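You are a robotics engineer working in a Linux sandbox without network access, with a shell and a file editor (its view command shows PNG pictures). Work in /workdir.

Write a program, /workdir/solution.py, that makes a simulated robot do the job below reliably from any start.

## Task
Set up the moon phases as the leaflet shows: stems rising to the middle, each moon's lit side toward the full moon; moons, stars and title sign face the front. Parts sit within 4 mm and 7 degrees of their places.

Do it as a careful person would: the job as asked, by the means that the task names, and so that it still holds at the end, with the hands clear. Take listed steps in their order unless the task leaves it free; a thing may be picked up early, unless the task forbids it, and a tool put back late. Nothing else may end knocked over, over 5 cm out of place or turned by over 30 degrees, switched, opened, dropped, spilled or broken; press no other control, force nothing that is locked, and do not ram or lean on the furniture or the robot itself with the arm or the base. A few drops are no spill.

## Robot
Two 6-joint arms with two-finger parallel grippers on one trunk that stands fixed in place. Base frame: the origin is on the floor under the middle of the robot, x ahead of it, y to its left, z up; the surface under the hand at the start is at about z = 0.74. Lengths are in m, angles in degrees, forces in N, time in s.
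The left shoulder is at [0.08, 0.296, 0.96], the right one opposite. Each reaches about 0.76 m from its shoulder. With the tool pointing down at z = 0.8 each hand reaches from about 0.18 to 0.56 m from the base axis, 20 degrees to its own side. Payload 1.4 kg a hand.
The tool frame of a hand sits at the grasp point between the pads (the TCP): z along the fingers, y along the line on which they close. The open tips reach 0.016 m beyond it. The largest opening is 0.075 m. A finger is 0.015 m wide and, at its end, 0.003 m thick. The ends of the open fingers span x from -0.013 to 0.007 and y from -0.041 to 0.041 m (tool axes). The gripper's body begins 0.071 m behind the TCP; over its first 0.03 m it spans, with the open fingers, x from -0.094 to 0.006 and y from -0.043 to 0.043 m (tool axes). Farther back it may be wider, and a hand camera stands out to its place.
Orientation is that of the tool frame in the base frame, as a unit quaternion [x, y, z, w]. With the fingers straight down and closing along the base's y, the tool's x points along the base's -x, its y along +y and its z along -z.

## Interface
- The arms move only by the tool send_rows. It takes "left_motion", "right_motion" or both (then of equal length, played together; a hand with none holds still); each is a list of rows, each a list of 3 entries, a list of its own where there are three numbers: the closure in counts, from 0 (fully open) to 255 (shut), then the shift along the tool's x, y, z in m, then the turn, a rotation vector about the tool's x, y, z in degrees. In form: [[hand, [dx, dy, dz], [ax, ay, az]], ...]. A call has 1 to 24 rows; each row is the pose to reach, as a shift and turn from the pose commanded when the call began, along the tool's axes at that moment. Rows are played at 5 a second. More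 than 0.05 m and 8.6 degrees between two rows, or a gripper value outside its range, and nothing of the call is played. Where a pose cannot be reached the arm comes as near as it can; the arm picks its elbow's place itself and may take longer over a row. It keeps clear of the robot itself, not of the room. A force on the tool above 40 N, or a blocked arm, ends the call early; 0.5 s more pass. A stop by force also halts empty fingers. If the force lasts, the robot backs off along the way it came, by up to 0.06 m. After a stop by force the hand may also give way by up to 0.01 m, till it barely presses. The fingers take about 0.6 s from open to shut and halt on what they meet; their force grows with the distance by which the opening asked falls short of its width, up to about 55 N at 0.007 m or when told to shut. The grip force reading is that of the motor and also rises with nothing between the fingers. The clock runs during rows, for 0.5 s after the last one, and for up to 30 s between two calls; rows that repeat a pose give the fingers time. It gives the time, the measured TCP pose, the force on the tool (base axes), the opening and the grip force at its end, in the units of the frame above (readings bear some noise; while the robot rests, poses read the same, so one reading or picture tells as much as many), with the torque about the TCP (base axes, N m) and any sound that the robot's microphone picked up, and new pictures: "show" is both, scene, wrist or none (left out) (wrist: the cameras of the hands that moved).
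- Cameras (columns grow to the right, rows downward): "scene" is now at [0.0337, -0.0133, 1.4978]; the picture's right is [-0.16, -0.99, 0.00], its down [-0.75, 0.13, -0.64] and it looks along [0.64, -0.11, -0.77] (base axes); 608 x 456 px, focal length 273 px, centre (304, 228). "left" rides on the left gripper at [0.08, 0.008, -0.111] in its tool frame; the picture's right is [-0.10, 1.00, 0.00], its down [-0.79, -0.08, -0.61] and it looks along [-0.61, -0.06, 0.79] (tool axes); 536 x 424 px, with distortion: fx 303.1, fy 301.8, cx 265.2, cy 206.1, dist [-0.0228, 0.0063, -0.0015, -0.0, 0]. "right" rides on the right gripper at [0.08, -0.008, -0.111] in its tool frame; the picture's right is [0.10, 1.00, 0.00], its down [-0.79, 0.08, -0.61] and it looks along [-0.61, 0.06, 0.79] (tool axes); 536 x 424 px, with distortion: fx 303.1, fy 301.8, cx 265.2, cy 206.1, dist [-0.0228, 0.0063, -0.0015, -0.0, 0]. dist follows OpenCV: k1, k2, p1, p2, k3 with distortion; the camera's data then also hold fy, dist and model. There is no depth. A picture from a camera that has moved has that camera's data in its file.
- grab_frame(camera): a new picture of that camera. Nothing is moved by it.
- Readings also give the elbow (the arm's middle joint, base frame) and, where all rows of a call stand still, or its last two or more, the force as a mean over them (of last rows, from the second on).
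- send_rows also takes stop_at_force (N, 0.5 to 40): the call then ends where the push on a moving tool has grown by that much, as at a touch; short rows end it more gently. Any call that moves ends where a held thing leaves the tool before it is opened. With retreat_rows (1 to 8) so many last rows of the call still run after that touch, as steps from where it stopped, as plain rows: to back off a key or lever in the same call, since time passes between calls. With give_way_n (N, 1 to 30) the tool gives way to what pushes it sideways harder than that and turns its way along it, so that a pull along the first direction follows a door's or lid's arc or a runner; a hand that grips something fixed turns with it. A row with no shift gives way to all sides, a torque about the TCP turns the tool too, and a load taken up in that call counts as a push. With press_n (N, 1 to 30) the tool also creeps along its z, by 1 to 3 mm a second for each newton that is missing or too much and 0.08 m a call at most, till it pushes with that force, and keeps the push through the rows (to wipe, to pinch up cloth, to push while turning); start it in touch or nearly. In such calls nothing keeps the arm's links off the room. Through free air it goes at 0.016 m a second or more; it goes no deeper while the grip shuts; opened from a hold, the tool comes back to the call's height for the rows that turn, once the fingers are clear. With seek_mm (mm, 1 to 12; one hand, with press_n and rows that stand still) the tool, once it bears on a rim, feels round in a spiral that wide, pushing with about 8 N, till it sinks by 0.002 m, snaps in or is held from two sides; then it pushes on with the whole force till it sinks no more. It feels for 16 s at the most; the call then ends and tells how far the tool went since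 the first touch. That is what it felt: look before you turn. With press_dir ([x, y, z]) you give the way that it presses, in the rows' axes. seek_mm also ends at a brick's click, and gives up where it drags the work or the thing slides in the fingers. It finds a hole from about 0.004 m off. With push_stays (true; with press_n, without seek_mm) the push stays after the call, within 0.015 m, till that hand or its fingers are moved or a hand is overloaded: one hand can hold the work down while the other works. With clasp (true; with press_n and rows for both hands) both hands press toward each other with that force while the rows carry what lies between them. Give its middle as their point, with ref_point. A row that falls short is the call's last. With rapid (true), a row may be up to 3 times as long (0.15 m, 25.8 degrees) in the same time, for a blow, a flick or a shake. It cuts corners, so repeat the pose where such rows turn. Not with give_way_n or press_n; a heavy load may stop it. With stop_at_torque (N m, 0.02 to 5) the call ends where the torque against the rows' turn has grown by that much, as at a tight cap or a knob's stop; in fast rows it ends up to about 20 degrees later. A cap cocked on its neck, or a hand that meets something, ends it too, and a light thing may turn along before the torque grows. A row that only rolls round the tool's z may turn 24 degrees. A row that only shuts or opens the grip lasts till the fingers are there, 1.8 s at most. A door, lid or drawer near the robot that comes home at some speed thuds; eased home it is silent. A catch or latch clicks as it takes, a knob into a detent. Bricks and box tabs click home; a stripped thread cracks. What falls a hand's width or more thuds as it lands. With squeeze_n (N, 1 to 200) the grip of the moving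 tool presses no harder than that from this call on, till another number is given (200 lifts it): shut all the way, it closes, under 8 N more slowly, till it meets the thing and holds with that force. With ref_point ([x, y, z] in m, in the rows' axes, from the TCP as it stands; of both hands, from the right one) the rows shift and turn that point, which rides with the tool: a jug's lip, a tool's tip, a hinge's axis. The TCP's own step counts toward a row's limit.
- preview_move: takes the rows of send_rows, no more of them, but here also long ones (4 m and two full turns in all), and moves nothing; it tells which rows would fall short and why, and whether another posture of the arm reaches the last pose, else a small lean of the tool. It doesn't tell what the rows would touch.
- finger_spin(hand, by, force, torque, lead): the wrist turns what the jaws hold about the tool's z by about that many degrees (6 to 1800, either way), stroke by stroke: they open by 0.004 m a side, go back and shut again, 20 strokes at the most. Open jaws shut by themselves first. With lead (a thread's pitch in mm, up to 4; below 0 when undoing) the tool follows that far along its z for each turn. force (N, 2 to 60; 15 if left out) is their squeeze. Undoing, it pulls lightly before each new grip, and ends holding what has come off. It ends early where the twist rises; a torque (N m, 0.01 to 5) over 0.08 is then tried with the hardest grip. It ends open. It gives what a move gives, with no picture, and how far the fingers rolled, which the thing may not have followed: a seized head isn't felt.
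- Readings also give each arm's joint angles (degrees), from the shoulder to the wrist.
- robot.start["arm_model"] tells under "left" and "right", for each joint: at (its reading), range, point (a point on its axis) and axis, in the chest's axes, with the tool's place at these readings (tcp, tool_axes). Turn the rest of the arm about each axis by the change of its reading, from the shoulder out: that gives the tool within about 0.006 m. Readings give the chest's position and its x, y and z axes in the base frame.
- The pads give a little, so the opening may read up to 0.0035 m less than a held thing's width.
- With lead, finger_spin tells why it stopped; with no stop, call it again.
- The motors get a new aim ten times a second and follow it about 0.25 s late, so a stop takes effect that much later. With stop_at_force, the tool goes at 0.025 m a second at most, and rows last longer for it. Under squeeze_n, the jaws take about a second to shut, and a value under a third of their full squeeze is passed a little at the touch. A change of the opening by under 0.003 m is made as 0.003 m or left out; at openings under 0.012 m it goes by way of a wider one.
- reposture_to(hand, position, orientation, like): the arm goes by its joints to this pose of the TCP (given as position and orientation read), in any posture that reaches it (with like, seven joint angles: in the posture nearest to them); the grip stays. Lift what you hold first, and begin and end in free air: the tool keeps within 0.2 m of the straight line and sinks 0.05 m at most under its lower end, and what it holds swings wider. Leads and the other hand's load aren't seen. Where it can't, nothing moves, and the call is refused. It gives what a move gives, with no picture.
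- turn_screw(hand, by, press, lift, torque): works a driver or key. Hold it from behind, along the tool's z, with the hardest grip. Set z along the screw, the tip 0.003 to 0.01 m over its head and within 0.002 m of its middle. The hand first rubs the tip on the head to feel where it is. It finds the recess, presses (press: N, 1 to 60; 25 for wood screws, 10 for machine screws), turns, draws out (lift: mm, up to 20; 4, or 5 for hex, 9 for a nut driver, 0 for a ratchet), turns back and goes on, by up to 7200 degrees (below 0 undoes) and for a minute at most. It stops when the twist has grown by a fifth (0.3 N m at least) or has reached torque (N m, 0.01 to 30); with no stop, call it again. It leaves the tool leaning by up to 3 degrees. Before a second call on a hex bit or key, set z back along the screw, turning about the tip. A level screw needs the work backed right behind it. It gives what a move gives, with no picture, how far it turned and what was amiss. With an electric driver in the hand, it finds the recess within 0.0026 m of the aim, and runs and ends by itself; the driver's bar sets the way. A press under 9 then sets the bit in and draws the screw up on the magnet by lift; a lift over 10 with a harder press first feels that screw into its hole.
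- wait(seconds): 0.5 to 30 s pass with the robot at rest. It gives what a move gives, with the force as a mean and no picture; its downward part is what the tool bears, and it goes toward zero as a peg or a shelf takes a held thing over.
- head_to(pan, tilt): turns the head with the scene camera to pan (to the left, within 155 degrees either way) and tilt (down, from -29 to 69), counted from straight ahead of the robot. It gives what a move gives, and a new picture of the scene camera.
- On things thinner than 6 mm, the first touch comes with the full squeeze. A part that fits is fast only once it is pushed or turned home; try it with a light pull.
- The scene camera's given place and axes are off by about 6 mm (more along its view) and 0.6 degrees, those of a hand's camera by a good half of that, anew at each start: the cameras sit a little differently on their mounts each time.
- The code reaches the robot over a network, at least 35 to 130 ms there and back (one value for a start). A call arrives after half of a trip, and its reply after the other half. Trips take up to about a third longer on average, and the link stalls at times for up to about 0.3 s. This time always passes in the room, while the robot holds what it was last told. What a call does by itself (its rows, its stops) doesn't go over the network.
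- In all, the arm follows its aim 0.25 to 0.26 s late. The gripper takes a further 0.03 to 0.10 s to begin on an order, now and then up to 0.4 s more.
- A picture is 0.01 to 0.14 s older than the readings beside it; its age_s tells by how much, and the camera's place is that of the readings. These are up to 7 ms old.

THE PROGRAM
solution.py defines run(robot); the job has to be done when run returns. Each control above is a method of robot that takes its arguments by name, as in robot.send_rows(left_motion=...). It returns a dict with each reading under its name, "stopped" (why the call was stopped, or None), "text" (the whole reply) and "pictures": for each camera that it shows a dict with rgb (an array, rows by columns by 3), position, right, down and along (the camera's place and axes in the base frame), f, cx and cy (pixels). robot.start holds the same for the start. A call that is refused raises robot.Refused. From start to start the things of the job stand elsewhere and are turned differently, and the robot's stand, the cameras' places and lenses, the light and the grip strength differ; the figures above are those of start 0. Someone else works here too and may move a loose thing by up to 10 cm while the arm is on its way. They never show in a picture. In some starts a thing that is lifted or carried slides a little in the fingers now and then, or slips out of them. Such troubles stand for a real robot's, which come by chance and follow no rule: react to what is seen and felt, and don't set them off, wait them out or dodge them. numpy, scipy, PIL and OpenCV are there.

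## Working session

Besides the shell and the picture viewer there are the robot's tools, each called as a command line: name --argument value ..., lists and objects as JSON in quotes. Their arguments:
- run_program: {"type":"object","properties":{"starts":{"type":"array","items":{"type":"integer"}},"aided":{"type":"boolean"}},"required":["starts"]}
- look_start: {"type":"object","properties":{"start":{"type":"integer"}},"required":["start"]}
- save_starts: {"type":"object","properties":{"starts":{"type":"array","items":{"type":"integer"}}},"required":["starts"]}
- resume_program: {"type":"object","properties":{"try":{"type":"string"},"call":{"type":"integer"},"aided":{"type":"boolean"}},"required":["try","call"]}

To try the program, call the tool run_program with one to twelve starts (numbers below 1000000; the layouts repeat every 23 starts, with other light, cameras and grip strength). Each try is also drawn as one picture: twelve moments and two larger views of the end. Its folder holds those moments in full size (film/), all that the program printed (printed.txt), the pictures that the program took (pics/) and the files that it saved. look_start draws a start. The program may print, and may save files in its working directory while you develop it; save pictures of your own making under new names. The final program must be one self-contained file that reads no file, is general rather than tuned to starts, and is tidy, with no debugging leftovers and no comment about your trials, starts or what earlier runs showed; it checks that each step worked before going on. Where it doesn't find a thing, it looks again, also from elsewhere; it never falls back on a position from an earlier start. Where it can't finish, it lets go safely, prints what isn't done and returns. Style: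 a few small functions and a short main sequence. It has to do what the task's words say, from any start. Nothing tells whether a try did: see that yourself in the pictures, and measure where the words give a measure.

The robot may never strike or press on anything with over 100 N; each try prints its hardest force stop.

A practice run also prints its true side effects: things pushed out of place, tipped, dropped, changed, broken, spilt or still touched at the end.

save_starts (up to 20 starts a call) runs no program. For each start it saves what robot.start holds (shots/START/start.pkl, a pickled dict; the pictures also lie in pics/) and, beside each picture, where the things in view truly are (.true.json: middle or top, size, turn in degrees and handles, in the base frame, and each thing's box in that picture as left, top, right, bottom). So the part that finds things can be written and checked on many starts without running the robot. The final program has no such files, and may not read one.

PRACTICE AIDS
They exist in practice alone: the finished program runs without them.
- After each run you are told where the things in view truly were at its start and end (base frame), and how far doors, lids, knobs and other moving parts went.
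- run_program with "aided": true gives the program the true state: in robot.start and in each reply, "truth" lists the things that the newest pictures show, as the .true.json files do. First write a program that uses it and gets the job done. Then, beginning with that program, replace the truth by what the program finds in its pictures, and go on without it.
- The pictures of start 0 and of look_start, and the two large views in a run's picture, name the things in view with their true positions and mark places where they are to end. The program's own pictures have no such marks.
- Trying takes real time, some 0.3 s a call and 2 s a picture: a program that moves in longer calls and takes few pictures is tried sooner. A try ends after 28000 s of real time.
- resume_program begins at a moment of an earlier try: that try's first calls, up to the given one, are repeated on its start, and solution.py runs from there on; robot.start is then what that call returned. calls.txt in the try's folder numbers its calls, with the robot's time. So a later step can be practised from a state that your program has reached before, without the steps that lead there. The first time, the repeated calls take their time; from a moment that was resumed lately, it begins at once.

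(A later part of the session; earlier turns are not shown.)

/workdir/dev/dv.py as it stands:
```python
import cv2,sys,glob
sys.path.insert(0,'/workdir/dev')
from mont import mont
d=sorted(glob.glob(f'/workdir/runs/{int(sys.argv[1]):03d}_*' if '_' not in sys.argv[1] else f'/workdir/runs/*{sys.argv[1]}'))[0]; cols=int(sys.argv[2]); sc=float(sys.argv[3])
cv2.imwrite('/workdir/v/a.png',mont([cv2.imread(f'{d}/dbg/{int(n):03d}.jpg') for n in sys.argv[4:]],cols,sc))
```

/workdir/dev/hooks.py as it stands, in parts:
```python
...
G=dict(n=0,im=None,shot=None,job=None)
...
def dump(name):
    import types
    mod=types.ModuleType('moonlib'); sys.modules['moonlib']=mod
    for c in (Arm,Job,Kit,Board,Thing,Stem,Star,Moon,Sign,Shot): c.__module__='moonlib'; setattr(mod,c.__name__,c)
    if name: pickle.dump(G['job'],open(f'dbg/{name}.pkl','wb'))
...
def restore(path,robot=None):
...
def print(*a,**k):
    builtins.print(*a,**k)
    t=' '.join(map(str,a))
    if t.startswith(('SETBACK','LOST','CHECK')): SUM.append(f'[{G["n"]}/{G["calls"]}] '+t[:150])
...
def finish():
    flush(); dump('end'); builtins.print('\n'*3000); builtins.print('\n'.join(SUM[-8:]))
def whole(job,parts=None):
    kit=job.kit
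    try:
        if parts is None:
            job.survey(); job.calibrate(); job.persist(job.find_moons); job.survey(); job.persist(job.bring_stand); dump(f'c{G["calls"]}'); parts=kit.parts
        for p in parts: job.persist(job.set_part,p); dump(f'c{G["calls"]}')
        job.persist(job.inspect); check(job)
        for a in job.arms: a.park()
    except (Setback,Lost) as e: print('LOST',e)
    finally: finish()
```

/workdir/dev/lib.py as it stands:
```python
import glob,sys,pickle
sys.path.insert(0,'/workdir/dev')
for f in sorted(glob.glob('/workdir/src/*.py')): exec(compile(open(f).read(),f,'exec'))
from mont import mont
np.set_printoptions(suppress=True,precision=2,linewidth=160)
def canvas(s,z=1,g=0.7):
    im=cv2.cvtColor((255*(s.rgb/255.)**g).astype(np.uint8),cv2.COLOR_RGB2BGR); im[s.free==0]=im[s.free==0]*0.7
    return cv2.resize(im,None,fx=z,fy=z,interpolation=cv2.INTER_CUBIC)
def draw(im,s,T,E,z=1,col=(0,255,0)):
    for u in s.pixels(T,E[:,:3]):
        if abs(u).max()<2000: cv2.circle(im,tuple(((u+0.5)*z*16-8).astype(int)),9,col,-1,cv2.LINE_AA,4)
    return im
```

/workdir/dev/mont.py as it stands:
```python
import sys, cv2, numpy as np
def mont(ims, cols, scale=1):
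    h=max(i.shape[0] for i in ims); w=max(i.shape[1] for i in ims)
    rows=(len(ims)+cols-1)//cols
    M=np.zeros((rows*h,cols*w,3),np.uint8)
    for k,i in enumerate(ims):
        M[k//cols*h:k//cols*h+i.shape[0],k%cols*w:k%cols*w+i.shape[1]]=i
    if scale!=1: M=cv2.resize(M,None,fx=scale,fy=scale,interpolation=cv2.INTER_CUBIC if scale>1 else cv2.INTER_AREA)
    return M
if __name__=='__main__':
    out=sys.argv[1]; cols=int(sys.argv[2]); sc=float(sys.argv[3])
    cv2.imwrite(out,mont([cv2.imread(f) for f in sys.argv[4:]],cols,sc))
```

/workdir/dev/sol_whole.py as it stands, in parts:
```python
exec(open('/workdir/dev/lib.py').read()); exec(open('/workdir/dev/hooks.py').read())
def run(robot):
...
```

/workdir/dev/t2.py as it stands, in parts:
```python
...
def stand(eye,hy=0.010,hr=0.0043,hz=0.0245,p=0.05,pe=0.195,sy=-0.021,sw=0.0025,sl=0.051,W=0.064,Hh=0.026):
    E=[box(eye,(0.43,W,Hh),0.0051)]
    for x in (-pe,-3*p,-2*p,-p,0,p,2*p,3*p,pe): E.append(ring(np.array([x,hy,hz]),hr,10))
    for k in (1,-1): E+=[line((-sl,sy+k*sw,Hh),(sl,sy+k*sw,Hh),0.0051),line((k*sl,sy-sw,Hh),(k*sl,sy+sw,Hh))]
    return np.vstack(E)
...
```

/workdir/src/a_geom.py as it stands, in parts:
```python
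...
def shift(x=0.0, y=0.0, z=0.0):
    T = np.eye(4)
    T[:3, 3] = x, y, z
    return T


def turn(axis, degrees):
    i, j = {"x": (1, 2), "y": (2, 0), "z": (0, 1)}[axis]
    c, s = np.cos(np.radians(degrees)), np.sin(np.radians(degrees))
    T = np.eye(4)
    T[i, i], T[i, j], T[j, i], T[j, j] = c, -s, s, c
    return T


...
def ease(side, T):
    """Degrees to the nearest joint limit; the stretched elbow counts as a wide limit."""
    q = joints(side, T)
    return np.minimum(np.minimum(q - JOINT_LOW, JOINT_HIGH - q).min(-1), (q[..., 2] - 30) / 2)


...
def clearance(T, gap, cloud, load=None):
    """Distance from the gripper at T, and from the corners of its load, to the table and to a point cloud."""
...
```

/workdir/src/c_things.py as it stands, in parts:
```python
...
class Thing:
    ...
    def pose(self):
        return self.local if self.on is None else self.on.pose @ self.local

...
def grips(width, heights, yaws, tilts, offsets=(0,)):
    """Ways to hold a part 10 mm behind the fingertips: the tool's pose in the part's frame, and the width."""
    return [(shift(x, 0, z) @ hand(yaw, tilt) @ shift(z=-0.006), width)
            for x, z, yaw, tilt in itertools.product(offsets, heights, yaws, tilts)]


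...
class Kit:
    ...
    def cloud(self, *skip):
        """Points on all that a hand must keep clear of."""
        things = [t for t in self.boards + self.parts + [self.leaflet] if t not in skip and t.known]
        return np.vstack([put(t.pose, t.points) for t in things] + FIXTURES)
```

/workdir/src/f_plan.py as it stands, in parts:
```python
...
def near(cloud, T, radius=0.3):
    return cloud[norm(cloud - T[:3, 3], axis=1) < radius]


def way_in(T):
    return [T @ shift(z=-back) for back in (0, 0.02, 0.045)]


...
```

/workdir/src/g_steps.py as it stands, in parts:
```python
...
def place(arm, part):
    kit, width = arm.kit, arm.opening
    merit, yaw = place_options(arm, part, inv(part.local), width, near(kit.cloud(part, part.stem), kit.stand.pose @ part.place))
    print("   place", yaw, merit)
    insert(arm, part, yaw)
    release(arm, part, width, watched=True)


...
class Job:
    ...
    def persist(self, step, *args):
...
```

```bash
cd /workdir; for s in 0 9; do grep -v '^$' runs/021_start$s/printed.txt | cut -c1-150 | tail -16; tail -7 runs/021_start$s/calls.txt | cut -c1-250; done
```

```text
  [76] l stand q 0.92 [ 0.  -0.1 -0.5  0.1 -0.1 -0.1]
  [76] r stands [  0.1   0.   -0.3   0.5  -0.  100.1]
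72 mm stem right 0.008 tilt 30 [-0.    0.    0.07] 100 1.7421813145664546
  [77] r stem rack q 0.91 [ 0.1 -4.   2.9 -0.4 -0.2  0.3]
  [78] r stem rack q 0.90 [-0.5 -1.3  0.2  0.2 -0.4  0.1]
  [78] r grasp [-1.2  2.3 26.7  0.  -0.3 -0. ]
  [79] r stem rack q 0.88 [ 1.  -0.1  0.6 -0.   0.1  0.1]
  [79] r grasp [0.9 0.3 0.6 0.2 0.1 0.1]
   opening 0.0067
  [80] r stem rack q 0.93 [ 0.3  0.  -0.4  0.2  0.1 -0. ]
  [80] r in hand [-2.9 -0.3 -1.3 -0.5  0.8  0.2]
   place 120 1.2949580290787972
SETBACK the right arm was stopped: stopped in row 4 (right hand): the held thing left the tool; the commanded pose is now the measured one
LOST the 72 mm stem is lost
[80/215] SETBACK the right arm was stopped: stopped in row 4 (right hand): the held thing left the tool; the commanded pose is now the measured one
[80/217] LOST the 72 mm stem is lost
211 299.7 s grab_frame
212 301.1 s send_rows
213 301.2 s grab_frame
214 303.3 s send_rows
215 304.8 s send_rows
216 306.0 s send_rows
217 307.4 s send_rows
   slide [-1.38 -4.48 -0.51] [ 12.49 -35.    -1.58]
route 1 0.0 [ 0.34 -0.  ] -89.38638246570446 [ 0.34 -0.  ] -89.38638246570446
116 mm stem right 0.008 tilt 15 [-0.    0.    0.08] 60 1.8080693901697746
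  [12] r stem rack q 0.83 [ 1.2 -0.6 -0.9 -0.1  0.5  0.1]
  [13] r stem rack q 0.80 [-0.5 -0.1 -0.9  0.1 -0.1  0.1]
  [13] r grasp [ 0.4  1.5 27.5  0.1  0.1 -0.3]
  [14] r stem rack q 0.77 [ 0.2 -0.1 -0.4 -0.  -0.1 -0. ]
  [14] r grasp [-0.5 -0.5 -0.1 -0.1  1.   0. ]
   opening 0.0067
  [15] r stem rack q 0.74 [-0.   0.3  0.3  0.1  0.1  0.1]
  [15] r in hand [-0.  -0.3  1.5 -0.   0.7  0.1]
   place 130 1.287761925228684
SETBACK the right arm was stopped: stopped in row 12 (right hand): the held thing left the tool; the commanded pose is now the measured one
LOST the 116 mm stem is lost
[15/52] SETBACK the right arm was stopped: stopped in row 12 (right hand): the held thing left the tool; the commanded pose is now the measured one
[15/54] LOST the 116 mm stem is lost
48 78.2 s grab_frame
49 79.7 s send_rows
50 79.8 s grab_frame
51 81.9 s send_rows
52 85.4 s send_rows
53 86.6 s send_rows
54 88.0 s send_rows
```

View /workdir/runs/021_start9/film.png

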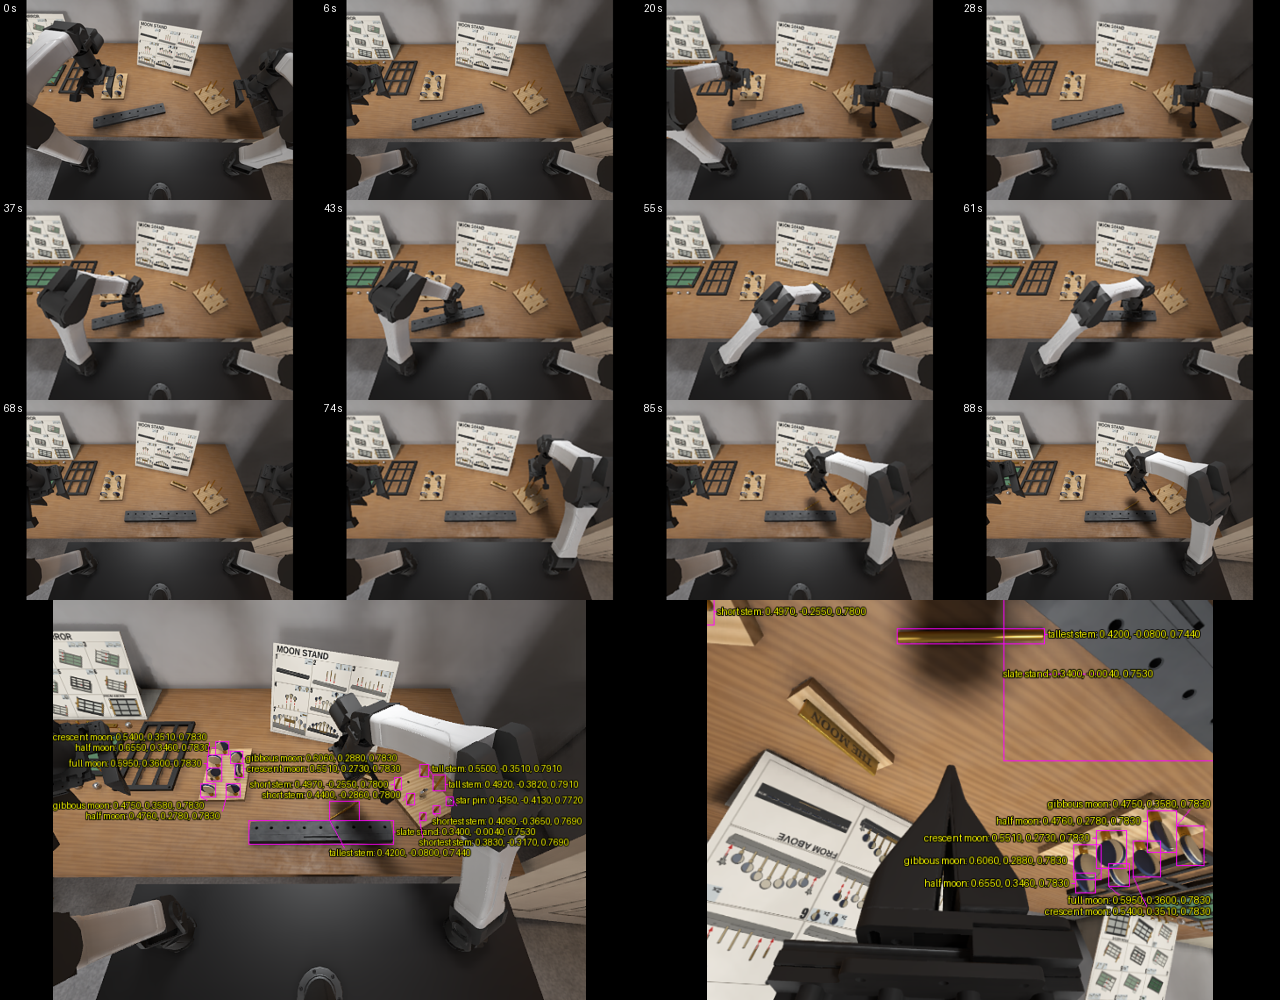

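```bash
cd /workdir; python - <<'EOF'
s=open('dev/hooks.py').read()
s=s.replace("    builtins.print(*a,**k)\n","    builtins.print(*a,**k,file=LOG,flush=True)\n").replace("SUM=[]","SUM=[]; LOG=open('dbg/log.txt','w')")
s=s.replace("builtins.print('\\n'*3000); ","").replace("t[:150]","t[:110]")
s=s.replace("""        for p in parts: job.persist(job.set_part,p); dump(f'c{G["calls"]}')
""","""        for p in parts:
            if p.stem and p.stem.on is not kit.stand or not p.known: continue
            try: job.persist(job.set_part,p)
            except Lost as e:
                print('LOST',e); dump(f'lost{G["calls"]}')
                if p.on in job.arms and p.on.opening>0.001: raise
                if p.on is not kit.stand: p.on=p.local=None
            dump(f'c{G["calls"]}')
""")
open('dev/hooks.py','w').write(s)
EOF
```

```text
(no output)
```

run_program --starts '[0,9,2,20]' --aided true

```text
start 0: the program ran to its end; ended at 1127 s after 798 calls; force stops 0; side effects: none; picture: runs/022_start0/film.png
truly, at the start (base frame, m): slate stand middle [0.512, -0.054, 0.753], turned -82.0 degrees; shortest stem middle [0.482, -0.375, 0.769], turned 75.0 degrees; crescent moon middle [0.483, 0.268, 0.783], turned -63.0 degrees; short stem middle [0.559, -0.339, 0.78], turned 75.0 degrees; tall stem middle [0.593, -0.462, 0.791], turned 75.0 degrees; gibbous moon middle [0.398, 0.304, 0.783], turned -63.0 degrees; tallest stem middle [0.608, -0.409, 0.802], turned 75.0 degrees; full moon middle [0.505, 0.358, 0.783], turned -63.0 degrees; tall stem middle [0.531, -0.445, 0.791], turned 75.0 degrees; gibbous moon middle [0.541, 0.287, 0.783], turned 117.0 degrees; short stem middle [0.622, -0.356, 0.78], turned 75.0 degrees; half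 moon middle [0.434, 0.232, 0.783], turned 117.0 degrees; shortest stem middle [0.497, -0.322, 0.769], turned 75.0 degrees; crescent moon middle [0.447, 0.34, 0.783], turned -63.0 degrees; star pin middle [0.468, -0.428, 0.772], turned -105.0 degrees; star pin middle [0.545, -0.392, 0.772], turned -105.0 degrees
truly, at the end (base frame, m): slate stand middle [0.413, 0.022, 0.753], turned -69.0 degrees; shortest stem middle [0.475, -0.114, 0.773], turned 151.0 degrees; crescent moon middle [0.473, -0.111, 0.815], turned 110.0 degrees; short stem middle [0.458, -0.068, 0.784], turned 113.0 degrees; half moon middle [0.386, 0.118, 0.837], turned -69.0 degrees; gibbous moon middle [0.405, 0.071, 0.859], turned -69.0 degrees; tallest stem middle [0.422, 0.026, 0.806], turned 128.0 degrees; full moon middle [0.422, 0.025, 0.88], turned -70.0 degrees; tall stem middle [0.44, -0.021, 0.795], turned 129.0 degrees; gibbous moon middle [0.439, -0.021, 0.858], turned 112.0 degrees; half moon middle [0.458, -0.066, 0.837], turned 111.0 degrees; crescent moon middle [0.369, 0.162, 0.815], turned -69.0 degrees; star pin middle [0.55, -0.209, 0.744], turned -167.0 degrees; star pin middle [0.352, 0.208, 0.776], turned -159.0 degrees; title sign middle [0.325, -0.071, 0.76], turned -99.0 degrees; slotted block middle [0.325, -0.071, 0.747], turned -99.0 degrees
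[243/636] SETBACK the star is not where it was
[268/711] SETBACK no grip turns the star to the front
[268/719] SETBACK no grip turns the star to the front
[268/726] LOST giving up
[295/794] SETBACK the star is not where it was
[295/798] LOST the right arm was stopped: clock: 1127.4
left_position: [0.521, 0.0236, 0.8582]
left_orientation: [0.694,

start 9: the program ran to its end; ended at 912 s after 644 calls; force stops 0; side effects: moon star1 is still touched; picture: runs/022_start9/film.png
truly, at the start (base frame, m): slate stand middle [0.338, 0.187, 0.753], turned -75.0 degrees; shortest stem middle [0.409, -0.365, 0.769], turned 118.0 degrees; crescent moon middle [0.551, 0.273, 0.783], turned 176.0 degrees; short stem middle [0.44, -0.286, 0.78], turned 118.0 degrees; half moon middle [0.655, 0.346, 0.783], turned 91.0 degrees; tall stem middle [0.55, -0.351, 0.791], turned 118.0 degrees; gibbous moon middle [0.475, 0.358, 0.783], turned -89.0 degrees; tallest stem middle [0.523, -0.303, 0.802], turned 118.0 degrees; full moon middle [0.595, 0.36, 0.783], turned -89.0 degrees; tall stem middle [0.492, -0.382, 0.791], turned 118.0 degrees; gibbous moon middle [0.606, 0.288, 0.783], turned 124.0 degrees; short stem middle [0.497, -0.255, 0.78], turned 118.0 degrees; half moon middle [0.476, 0.278, 0.783], turned 91.0 degrees; shortest stem middle [0.383, -0.317, 0.769], turned 118.0 degrees; crescent moon middle [0.54, 0.351, 0.783], turned 108.0 degrees; star pin middle [0.435, -0.413, 0.772], turned -62.0 degrees
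truly, at the end (base frame, m): slate stand middle [0.34, 0.0, 0.753], turned -90.0 degrees; shortest stem middle [0.351, -0.15, 0.773], turned 130.0 degrees; crescent moon middle [0.349, 0.146, 0.815], turned -90.0 degrees; short stem middle [0.351, -0.099, 0.784], turned 166.0 degrees; half moon middle [0.351, -0.096, 0.837], turned 92.0 degrees; tall stem middle [0.35, 0.05, 0.795], turned 171.0 degrees; gibbous moon middle [0.35, 0.05, 0.858], turned -89.0 degrees; tallest stem middle [0.35, 0.0, 0.806], turned 170.0 degrees; full moon middle [0.35, 0.0, 0.88], turned -89.0 degrees; tall stem middle [0.351, -0.05, 0.795], turned 155.0 degrees; gibbous moon middle [0.351, -0.05, 0.858], turned 92.0 degrees; short stem middle [0.35, 0.1, 0.784], turned 157.0 degrees; half moon middle [0.35, 0.098, 0.837], turned -89.0 degrees; shortest stem middle [0.349, 0.149, 0.773], turned 176.0 degrees; crescent moon middle [0.35, -0.146, 0.815], turned 93.0 degrees; star pin middle [0.434, -0.414, 0.772], turned -61.0 degrees
[244/642] SETBACK the right arm was stopped: clock: 909.2
left_position: [0.2696, 0.3785, 1.0794]
left_orientation: [-0.
[244/644] LOST the left arm was stopped: clock: 911.6
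left_position: [0.2613, 0.3753, 1.1046]
left_orientation: [-0.177,

start 2: the program ran to its end; ended at 1592 s after 1061 calls; force stops 0; side effects: moon plate is still touched; picture: runs/022_start2/film.png
truly, at the start (base frame, m): slate stand middle [0.472, -0.044, 0.753], turned -90.0 degrees; shortest stem middle [0.377, -0.386, 0.769], turned 95.0 degrees; crescent moon middle [0.409, 0.252, 0.783], turned -98.0 degrees; short stem middle [0.436, -0.326, 0.78], turned 95.0 degrees; half moon middle [0.535, 0.29, 0.783], turned 82.0 degrees; tall stem middle [0.511, -0.429, 0.791], turned 95.0 degrees; gibbous moon middle [0.359, 0.329, 0.783], turned -98.0 degrees; tallest stem middle [0.506, -0.374, 0.802], turned 95.0 degrees; full moon middle [0.478, 0.313, 0.783], turned -98.0 degrees; tall stem middle [0.446, -0.435, 0.791], turned 95.0 degrees; gibbous moon middle [0.467, 0.234, 0.783], turned 82.0 degrees; short stem middle [0.501, -0.32, 0.78], turned 95.0 degrees; half moon middle [0.348, 0.25, 0.783], turned 82.0 degrees; shortest stem middle [0.372, -0.332, 0.769], turned 95.0 degrees; crescent moon middle [0.42, 0.331, 0.783], turned -98.0 degrees; star pin middle [0.382, -0.441, 0.772], turned -85.0 degrees
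truly, at the end (base frame, m): slate stand middle [0.386, -0.013, 0.753], turned -62.0 degrees; shortest stem middle [0.466, -0.14, 0.773], turned 85.0 degrees; crescent moon middle [0.325, 0.122, 0.815], turned -62.0 degrees; short stem middle [0.442, -0.096, 0.784], turned 127.0 degrees; half moon middle [0.348, 0.078, 0.837], turned -61.0 degrees; tall stem middle [0.371, 0.035, 0.795], turned 158.0 degrees; gibbous moon middle [0.371, 0.035, 0.858], turned -62.0 degrees; tallest stem middle [0.395, -0.009, 0.806], turned 140.0 degrees; full moon middle [0.395, -0.009, 0.88], turned 118.0 degrees; tall stem middle [0.418, -0.053, 0.795], turned 137.0 degrees; gibbous moon middle [0.418, -0.052, 0.858], turned 119.0 degrees; short stem middle [0.347, 0.079, 0.784], turned 149.0 degrees; half moon middle [0.439, -0.093, 0.837], turned 120.0 degrees; crescent moon middle [0.464, -0.138, 0.815], turned 119.0 degrees; star pin middle [0.488, -0.18, 0.776], turned -64.0 degrees; star pin middle [0.302, 0.163, 0.776], turned 24.0 degrees
[299/839] SETBACK no grip turns the star to the front
[299/847] SETBACK no grip turns the star to the front
[299/854] SETBACK no grip turns the star to the front
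[299/861] LOST giving up
[364/1052] SETBACK the left arm was stopped: clock: 1567.8
left_position: [0.3436, -0.0141, 0.8481]
left_orientation: [0.
[364/1059] SETBACK the left arm was stopped: clock: 1589.2
left_position: [0.4016, 0.0124, 1.1819]
left_orientation: [0.3
[364/1061] LOST the right arm was stopped: clock: 1591.7
left_position: [0.402, 0.0124, 1.1872]
left_orientation: [0.328,

start 20: the program ran to its end; ended at 1135 s after 785 calls; force stops 0; side effects: none; picture: runs/022_start20/film.png
truly, at the start (base frame, m): slate stand middle [0.439, 0.105, 0.753], turned 13.0 degrees; shortest stem middle [0.533, -0.335, 0.769], turned 116.0 degrees; crescent moon middle [0.51, 0.331, 0.783], turned -103.0 degrees; half moon middle [0.615, 0.421, 0.783], turned 98.0 degrees; tall stem middle [0.674, -0.328, 0.791], turned 116.0 degrees; gibbous moon middle [0.435, 0.411, 0.783], turned -82.0 degrees; tallest stem middle [0.65, -0.278, 0.802], turned 116.0 degrees; full moon middle [0.54, 0.427, 0.783], turned 7.0 degrees; tall stem middle [0.616, -0.356, 0.791], turned 116.0 degrees; gibbous moon middle [0.565, 0.348, 0.783], turned 98.0 degrees; half moon middle [0.446, 0.332, 0.783], turned 98.0 degrees; shortest stem middle [0.509, -0.286, 0.769], turned 116.0 degrees; crescent moon middle [0.493, 0.429, 0.783], turned -82.0 degrees; star pin middle [0.557, -0.384, 0.772], turned -64.0 degrees; star pin middle [0.592, -0.307, 0.772], turned -64.0 degrees; title sign middle [0.487, -0.071, 0.76], turned -114.0 degrees
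truly, at the end (base frame, m): slate stand middle [0.34, 0.007, 0.753], turned -86.0 degrees; crescent moon middle [0.359, -0.139, 0.815], turned 95.0 degrees; half moon middle [0.357, -0.088, 0.837], turned 94.0 degrees; tall stem middle [0.347, 0.057, 0.795], turned 143.0 degrees; gibbous moon middle [0.354, -0.042, 0.858], turned 95.0 degrees; tallest stem middle [0.35, 0.008, 0.806], turned 153.0 degrees; full moon middle [0.351, 0.008, 0.88], turned -86.0 degrees; gibbous moon middle [0.347, 0.057, 0.858], turned -86.0 degrees; short stem middle [0.344, 0.107, 0.784], turned 161.0 degrees; half moon middle [0.343, 0.106, 0.837], turned -86.0 degrees; shortest stem middle [0.34, 0.157, 0.773], turned 171.0 degrees; crescent moon middle [0.341, 0.154, 0.815], turned -85.0 degrees; star pin middle [0.556, -0.385, 0.772], turned -64.0 degrees; star pin middle [0.337, 0.202, 0.776], turned 22.0 degrees; title sign middle [0.487, -0.071, 0.76], turned -114.0 degrees; moon rack middle [0.527, 0.389, 0.752], turned -82.0 degrees
[298/779] SETBACK no grip turns the star to the front
[298/785] LOST the right arm was stopped: clock: 1135.4
left_position: [0.2682, 0.3847, 1.068]
left_orientation: [-0.158
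```

```bash
cd /workdir; for s in 9 2; do grep -E "stands|tilt|tight|place |SETBACK|hand out of" runs/022_start$s/dbg/log.txt | cut -c1-170 | tail -48; echo; done
```

```text
   place 120 1.291108537722373
  [65] r stands [  0.    0.   -0.3   0.3  -0.1 120.1]
72 mm stem right 0.008 tilt 15 [-0.    0.    0.05] 70 1.8680809428551768
   place 140 1.2924402184329853
  [80] r stands [  0.   -0.   -0.2   0.    0.2 140.3]
50 mm stem right 0.008 tilt 20 [-0.    0.    0.04] 50 1.6161369041745006
   tight way left -0.004246541799410027
   place 90 0.9059817512927612
  [94] r stands [ 0.   0.  -0.8  0.3  0.1 90.3]
50 mm stem right 0.008 tilt 20 [-0.    0.    0.04] 60 1.4671330273762746
   place 150 0.7590557083129491
  [107] r stands [  0.   -0.   -0.    0.2   0.1 150.2]
full moon left 0.044 tilt 20 [-0.    0.    0.04] 0 1.3536237213596618
   place -180 1.1755231930164038
  [123] l stands [ -0.1  -0.3  -0.1   0.   -0.9 178.1]
gibbous moon left 0.009 tilt 35 [ 0.   -0.    0.06] 0 0.9991371136311962
   place 70 0.7732068065412182
   tight way right -0.002841361617967393
  [138] l stands [-0.1  0.2 -0.2 -0.   0.1 69.6]
 twist gibbous moon left 0.009 tilt 10 [ 0.   -0.    0.06] -69.6171038661492 -69.6171038661492 0.6845396807174057
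   tight way right -0.0033848751728614637
  [146] l stands [-0.2 -0.2  0.2 -0.3  0.  -0.1]
gibbous moon left 0.009 tilt 15 [-0.    0.    0.06] 0 1.5322869650797337
   place 0 1.1796405825467269
  [159] l stands [ 0.2  0.2 -0.5 -0.1  0.4  1.1]
half moon left 0.044 tilt 30 [-0.    0.    0.04] 0 0.05802534701434614
   place -110 0.09177521845182868
   tight way right -0.009093275890186221
  [175] l stands [  -0.8   -0.6   -1.2    1.1    0.7 -108. ]
 twist half moon right 0.009 tilt 20 [-0.    0.    0.06] 108.0358602369804 108.0358602369804 0.654267874118469
  [181] r stands [ 0.4  0.4 -0.1 -0.2 -0.  -0.3]
half moon left 0.009 tilt 10 [-0.    0.    0.06] 0 1.5803918021531116
   place 0 0.9364951505719432
  [195] l stands [ 0.8 -0.1 -1.4 -0.   1.1  1.2]
crescent moon left 0.009 tilt 25 [ 0.   -0.    0.06] 0 1.1714845821172284
   place 30 0.873124433555492
  [212] l stands [ 1.4  1.2 -0.5 -0.1  1.  30.7]
 twist crescent moon right 0.009 tilt 30 [-0.    0.    0.06] -30.74821381344293 -30.74821381344293 0.7208353179850634
  [218] r stands [ 0.1  0.3 -0.3  0.1 -0.1  1.7]
crescent moon left 0.009 tilt 15 [ 0.   -0.    0.05] 0 1.1836202411253647
   place -30 0.7673922096616064
  [233] l stands [  0.7  -0.2  -1.    0.4   0.3 -29.9]
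 twist crescent moon left 0.009 tilt 20 [-0.    0.    0.06] 29.92948346192418 29.92948346192418 0.7884116850423063
  [239] l stands [ 0.  -0.1 -0.1  0.2  0.   0. ]
star right 0.006 tilt 40 [-0.    0.    0.05] 0 -0.8624721330157361
   place 0 -9
   tight way right -0.006713210027238001
SETBACK the right arm was stopped: clock: 909.2

   place 90 1.1694220662145862
  [144] r stands [-0.  -0.   0.3  0.4 -1.  90.3]
full moon left 0.009 tilt 15 [-0.    0.    0.05] 0 1.6135115729006113
   place 0 1.2450941414036982
  [159] l stands [ 0.1  0.1 -1.2  0.4 -0.  -0.7]
gibbous moon left 0.009 tilt 25 [ 0.   -0.    0.06] 0 1.1436973530739345
   place 30 0.8527045745771934
  [174] l stands [-0.1  0.  -1.1 -0.2  0.3 29.5]
 twist gibbous moon right 0.009 tilt 5 [ 0.   -0.    0.05] -29.534772222321124 -29.534772222321124 0.8085291368884361
  [181] r stands [-0.  -0.5  0.  -0.6  0.   2.8]
gibbous moon left 0.009 tilt 10 [-0.    0.    0.06] 0 1.5803475747412048
   place 0 1.1714016972092753
  [196] l stands [ 0.2  0.2 -1.7  0.3  0.3  0. ]
half moon left 0.009 tilt 30 [ 0.   -0.    0.06] 0 0.7699302430354175
   place 20 0.4787143857078821
  [211] l stands [ 1.6  0.5 -0.8 -0.4  0.8 20.1]
 twist half moon right 0.009 tilt 0 [ 0.   -0.    0.06] -20.052397947406917 -20.052397947406917 0.9176993780017891
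  [217] r stands [ 0.8  0.2 -0.3  0.3  0.1  1. ]
half moon left 0.009 tilt 10 [-0.    0.    0.06] 0 1.624472164383539
   place 0 1.1987341056563054
  [232] l stands [ 1.3  0.  -1.4  0.1  1.5  2.2]
crescent moon left 0.009 tilt 50 [ 0.   -0.    0.06] 0 0.2489997001752656
   place 60 0.367282419377863
  [248] l stands [ 0.2  0.8 -1.1 -0.5  1.1 61.3]
 twist crescent moon right 0.009 tilt 0 [ 0.   -0.    0.05] -61.25742045047116 -61.25742045047116 0.8783996310621368
  [254] r stands [ 0.2  0.5 -0.3  0.   0.   1.4]
crescent moon left 0.009 tilt 10 [-0.    0.    0.06] 0 1.6124500297161122
   place 0 1.2336734613720812
  [273] l stands [ 0.9 -1.2 -1.2 -1.2  0.9 -3.2]
star right 0.006 tilt 20 [-0.    0.    0.05] 0 -0.022121369042949285
   place 90 -0.2541867243947325
  [299] r stands [-0.  -0.1  0.3  0.6  0.3 87.2]
SETBACK no grip turns the star to the front
SETBACK no grip turns the star to the front
SETBACK no grip turns the star to the front
star right 0.006 tilt 0 [-0.    0.    0.05] 0 1.3120978635223657
   place 40 0.8754381759037135
  [318] r stands [ 0.1 -0.   0.1  1.9  1.4 39.8]
 twist star right 0.006 tilt 0 [-0.    0.    0.05] -39.7855771221598 -39.7855771221598 0.9257938031976002
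  [325] r stands [-0.  -0.  -0.1  0.9  0.1 -2.9]
title sign left 0.004 tilt 10 [-0.02  0.    0.03] 0 1.0611910225497578
   tight way left -0.004440169049090531
   place 0 0.2878561248347019
SETBACK the left arm was stopped: clock: 1567.8
   tight way left -0.01996431674514316
   place 0 -9
   tight way left -0.011086896164826214
SETBACK the left arm was stopped: clock: 1589.2
```

```bash
cd /workdir; ls runs/022_start9/dbg/c*.pkl runs/022_start2/dbg/c*.pkl| tr '\n' ' '; cat > dev/t14.py <<'EOF'
exec(open('/workdir/dev/lib.py').read()); exec(open('/workdir/dev/hooks.py').read())
print=builtins.print
j=restore(sys.argv[1]); k=j.kit; s=k.stars[int(sys.argv[2])]; cloud=near(k.cloud(s),k.stand.pose@s.place)
for arm in j.arms:
  for h in (0.042,0.048):
    print(arm.name,h,'rows: heading rel. to stand; cols tilt 0..50: ease/clear')
    for yaw in range(-180,180,20):
        row=[]
        for t in range(0,51,10):
            T=k.stand.pose@s.place@turn('z',yaw)@grips(0.006,[h],[0],[t])[0][0]
            P=way_in(T)+[shift(z=0.038)@T]
            row.append((ease(arm.side,np.array(P)).min(),1000*min(clearance(p,0.014,cloud) for p in P)))
        if max(r[0] for r in row)>0: print('%5d'%yaw,' '.join('%4.0f/%-3.0f'%r if r[0]>0 else '    .   ' for r in row))
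EOF
python dev/t14.py $(ls -t runs/022_start9/dbg/c*.pkl | head -1) 0; tail -30 runs/022_start2/dbg/log.txt | grep -v "^left_\|^right_\|^chest"| cut -c1-250
```

```text
runs/022_start2/dbg/c103.pkl runs/022_start2/dbg/c150.pkl runs/022_start2/dbg/c192.pkl runs/022_start2/dbg/c245.pkl runs/022_start2/dbg/c285.pkl runs/022_start2/dbg/c346.pkl runs/022_start2/dbg/c423.pkl runs/022_start2/dbg/c46.pkl runs/022_start2/dbg/c461.pkl runs/022_start2/dbg/c515.pkl runs/022_start2/dbg/c556.pkl runs/022_start2/dbg/c610.pkl runs/022_start2/dbg/c650.pkl runs/022_start2/dbg/c708.pkl runs/022_start2/dbg/c752.pkl runs/022_start2/dbg/c861.pkl runs/022_start2/dbg/c942.pkl runs/022_start9/dbg/c105.pkl runs/022_start9/dbg/c146.pkl runs/022_start9/dbg/c179.pkl runs/022_start9/dbg/c222.pkl runs/022_start9/dbg/c259.pkl runs/022_start9/dbg/c294.pkl runs/022_start9/dbg/c336.pkl runs/022_start9/dbg/c397.pkl runs/022_start9/dbg/c425.pkl runs/022_start9/dbg/c43.pkl runs/022_start9/dbg/c480.pkl runs/022_start9/dbg/c519.pkl runs/022_start9/dbg/c575.pkl runs/022_start9/dbg/c626.pkl runs/022_start9/dbg/c74.pkl left 0.042 rows: heading rel. to stand; cols tilt 0..50: ease/clear
 -180   16/14     8/2      1/-18     .        .        .   
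  -40   16/-8     9/-7     1/-6      .        .        .   
  -20   36/-9    29/-7    22/-6    14/2      4/9       .   
    0   42/1     42/2     39/2     36/5     28/11    19/9  
   20   40/-9    42/-7    35/-5    29/2     23/9     19/9  
   40   39/-9    42/-7    33/-5    23/2     14/4      5/9  
   60   39/-4    42/-2    31/-0    19/2      8/4       .   
   80   39/-0    42/1     31/2     20/3      8/2       .   
  100   39/1     42/-1    33/-0    23/0     14/1      5/-5 
  120   41/1     42/-1    35/-6    29/-5    24/-4    19/-3 
  140   42/8     42/1     39/-6    36/-8    28/-11   18/-9 
  160   36/13    29/7     21/-1    13/-7     4/-10     .   
left 0.048 rows: heading rel. to stand; cols tilt 0..50: ease/clear
 -180   16/16     8/4      1/-15     .        .        .   
  -40   16/-7     9/-6     1/-3      .        .        .   
  -20   36/-8    29/-6    22/-3    14/4      4/9       .   
    0   41/2     43/2     39/2     36/6     28/12    19/13 
   20   40/-8    43/-6    36/-3    29/3     24/9     19/10 
   40   39/-7    43/-6    33/-4    24/4     14/5      5/8  
   60   38/-2    43/-0    32/1     20/3      8/4       .   
   80   38/2     43/3     32/4     20/6      8/1       .   
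  100   39/2     43/2     33/2     24/2     15/1      6/-8 
  120   40/2     43/2     36/-3    29/-3    24/-3    20/-2 
  140   41/8     43/2     39/-4    36/-6    28/-10   18/-8 
  160   36/13    29/8     21/1     13/-6     4/-10     .   
right 0.042 rows: heading rel. to stand; cols tilt 0..50: ease/clear
 -180     .        .        .       9/-17   19/-20   27/-19
 -160     .        .        .        .      10/-11   18/-11
  100     .        .        .        .      12/1     19/-5 
  120     .        .        .       9/-5    20/-4    27/-3 
  140     .        .        .      13/-8    23/-11   31/-9 
  160     .        .        .      13/-7    23/-10   31/-11
right 0.048 rows: heading rel. to stand; cols tilt 0..50: ease/clear
 -180     .        .        .       8/-18   19/-19   27/-19
 -160     .        .        .        .      10/-11   17/-11
  100     .        .        .        .      11/1     19/-8 
  120     .        .        .       9/-3    20/-3    27/-2 
  140     .        .        .      12/-6    23/-10   31/-8 
  160     .        .        .      12/-6    23/-10   30/-11
SETBACK the left arm was stopped: clock: 1567.8
   tight way left -0.01996431674514316
   place 0 -9
   tight way left -0.011086896164826214
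SETBACK the left arm was stopped: clock: 1589.2
LOST the right arm was stopped: clock: 1591.7
```

```bash
cd /workdir; grep -v "^left_\|^right_\|^chest\|stand q" runs/022_start2/dbg/log.txt | sed -n '/^title sign/,$p' | cut -c1-150 | head -60
```

```text
title sign left 0.004 tilt 10 [-0.02  0.    0.03] 0 1.0611910225497578
   tight way left -0.004440169049090531
  [326] l slotted block q 0.90 [ 0.1  1.  -3.9 -1.5 -0.5 -0.9]
  [327] l slotted block q 0.88 [-2.  -1.5  0.2 -0.9 -0.1  0.4]
  [327] l grasp [ 0.8  3.4 27.3  1.2 -0.  -0.4]
  [328] l slotted block q 0.82 [ 1.8  1.2  0.7  1.1 -0.1 -0.3]
  [328] l grasp [-0.6 -2.1  2.1 -1.3  0.6  0.4]
  [329] l slotted block q 0.80 [ 1.8  1.4 -0.4  0.4  0.2 -0.3]
  [329] l grasp [ 0.1 -2.  -0.5 -0.9 -0.2  0.6]
  [330] l slotted block q 0.80 [ 0.1  0.2  0.2  0.5 -0.2 -0. ]
  [330] l grasp [-1.2 -0.6 -0.8 -0.6 -0.  -0.2]
   opening 0.0033
  [331] l slotted block q 0.90 [ 0.1 -0.6 -0.9  0.2  0.5  0.2]
  [331] l in hand [ 1.1  0.   2.1  0.9 -0.6  0.2]
   place 0 0.2878561248347019
  [334] l held [ 0.1  0.4 -0.2  0.9  0.5 -0.4]
  [334] l align [ -5.2 -10.7  15.9  -1.6  -2.1   0.8]
  [336] l held [-0.2 -0.1 -0.3 -0.1  0.2  0.3]
  [336] l align [ 1.   1.6  1.2  0.1 -0.  -0.1]
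  [338] l held [ 0.2 -0.1  0.  -0.2 -0.4  0.2]
  [338] l align [ 0.8 -0.9 -0.3  0.1 -0.5 -0.1]
  [340] l held [ 0.2  0.4  0.1  0.6  0.4 -0.5]
  [340] l align [-0.1  0.1 -0.1 -0.8  0.2  0.4]
  [340] l slot [-1.9  2.5  3.2 12.1  3.  -0.2]
  [340] l slot [-1.5  1.1  3.9 13.1  3.7  0. ]
  [340] l slot [ 0.5  1.3  0.9 13.5  0.6  0.4]
  [342] l held [-0.2 -0.9  7.6 -0.7 -1.4  1. ]
   ends [-48.66   3.26   1.97  51.33   2.41   2.56]
  [344] l held [ 0.3 -0.6  5.1 -1.  -1.   0.4]
  [344] l align [ 1.7 -1.2 -4.5  3.1 -3.3 -0.2]
  [346] l held [ 1.1  0.2  5.8  2.3 -3.   0.4]
  [346] l align [ 3.7 -1.1 -4.3 -2.2 -3.5 -0.5]
  [348] l held [-1.6  0.5 -2.1  1.   5.5 -0.2]
  [348] l align [-2.5  0.1  0.8 -1.1  5.4  0.2]
  [350] l held [  0.1  -0.3  -2.8  -0.2 -12.    0.9]
  [350] l align [  5.9  -0.7   7.6   0.5 -11.6  -1.4]
  [352] l held [ 1.1 -1.1  5.6 -1.6 -3.2  0.2]
  [352] l align [ 4.   0.4 -5.4  1.8 -3.4  0.2]
  [352] l slot [-2.4  3.4 -0.2 12.1  2.8 -0.1]
  [352] l slot [-0.7  0.2  0.6 12.6  3.6  0. ]
  [352] l slot [ 1.9  0.3 -2.  12.9  0.3  0.4]
  [354] l held [ 1.3  0.6 -1.5 -0.  13.8 -2. ]
   ends [-59.22  -3.02  16.38  37.58   6.46  -6.84]
  [356] l held [-1.7  0.   0.2 -1.2  0.4 -0.9]
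  [356] l align [-8.7  1.   1.4  1.5 12.1  3.9]
  [358] l held [ 0.4 -1.3 10.5 -0.6 -1.  -0.5]
  [358] l align [ -1.1  -0.6 -10.    0.5  -0.3   0.6]
  [360] l held [ 2.1 -0.2  6.3 -0.  -3.5  0.5]
  [360] l align [ 2.3 -0.7 -4.8 -0.1 -3.6 -0.3]
  [362] l held [  0.7  -0.6   5.7  -0.6 -11.3  -0.3]
  [362] l align [ 11.8  -0.1  -0.7   0.6 -11.5   0.8]
  [364] l held [ -3.3  -1.4  14.1  -1.2 -12.    0.1]
  [364] l align [ 19.9   0.5  -6.9   1.2 -12.4   0.9]
SETBACK the left arm was stopped: clock: 1567.8
   tight way left -0.01996431674514316
   place 0 -9
   tight way left -0.011086896164826214
SETBACK the left arm was stopped: clock: 1589.2
LOST the right arm was stopped: clock: 1591.7
```

```bash
cd /workdir; python dev/dv.py 022_start2 3 0.5 328 330 331 332 333 335 337 338 363; grep -v "^left_\|^right_\|^chest" runs/022_start0/dbg/log.txt | grep -B8 "SETBACK the star is not" | cut -c1-150
```

```text
star right 0.006 tilt 35 [ 0.   -0.    0.05] 0 -0.24359414147237182
  [240] r stem rack q 0.72 [ 3.9 -7.1  3.1  1.4 -0.3 -0.3]
  [241] r stem rack q 0.71 [ 0.  -1.8  0.5 -0.   0.   0.2]
  [241] r grasp [ 0.4  1.2 30.1 -1.4 -0.3 -1.3]
  [242] r stem rack q 0.69 [ 1.5  0.3 -0.2 -0.1  0.1 -0.2]
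  [242] r grasp [-0.8  0.2 -1.5 -0.2  0.6 -0.6]
   opening 0.008
  [243] r stem rack q 0.72 [-0.5 -0.2 -0.2 -0.  -0.2  0. ]
SETBACK the star is not where it was
--
  [291] r sink 0.0006 [  1.1   0.4 -16.   -0.   -0.2  -0.1]
  [291] r sink 0.0002 [ -0.6  -0.2 -20.3  -0.2   0.1   0. ]
  [292] r stand q 0.65 [ 0.3  1.3  1.1  1.4 -1.7  0.3]
  [293] l stand q 0.69 [-0.1 -0.2 -0.1  0.   0.   0. ]
  [293] r held [ 1.2 -0.2 -1.   0.5 -3.   0.1]
  [293] r seated [  3.1  -1.7 -17.7  -2.5  -4.5   0.1]
  [294] r stand q 0.54 [ 0.1 -1.9  0.5 -0.3  0.1  0.3]
  [295] l stand q 0.62 [-0.  -0.2  0.   0.   0.   0.1]
SETBACK the star is not where it was
```

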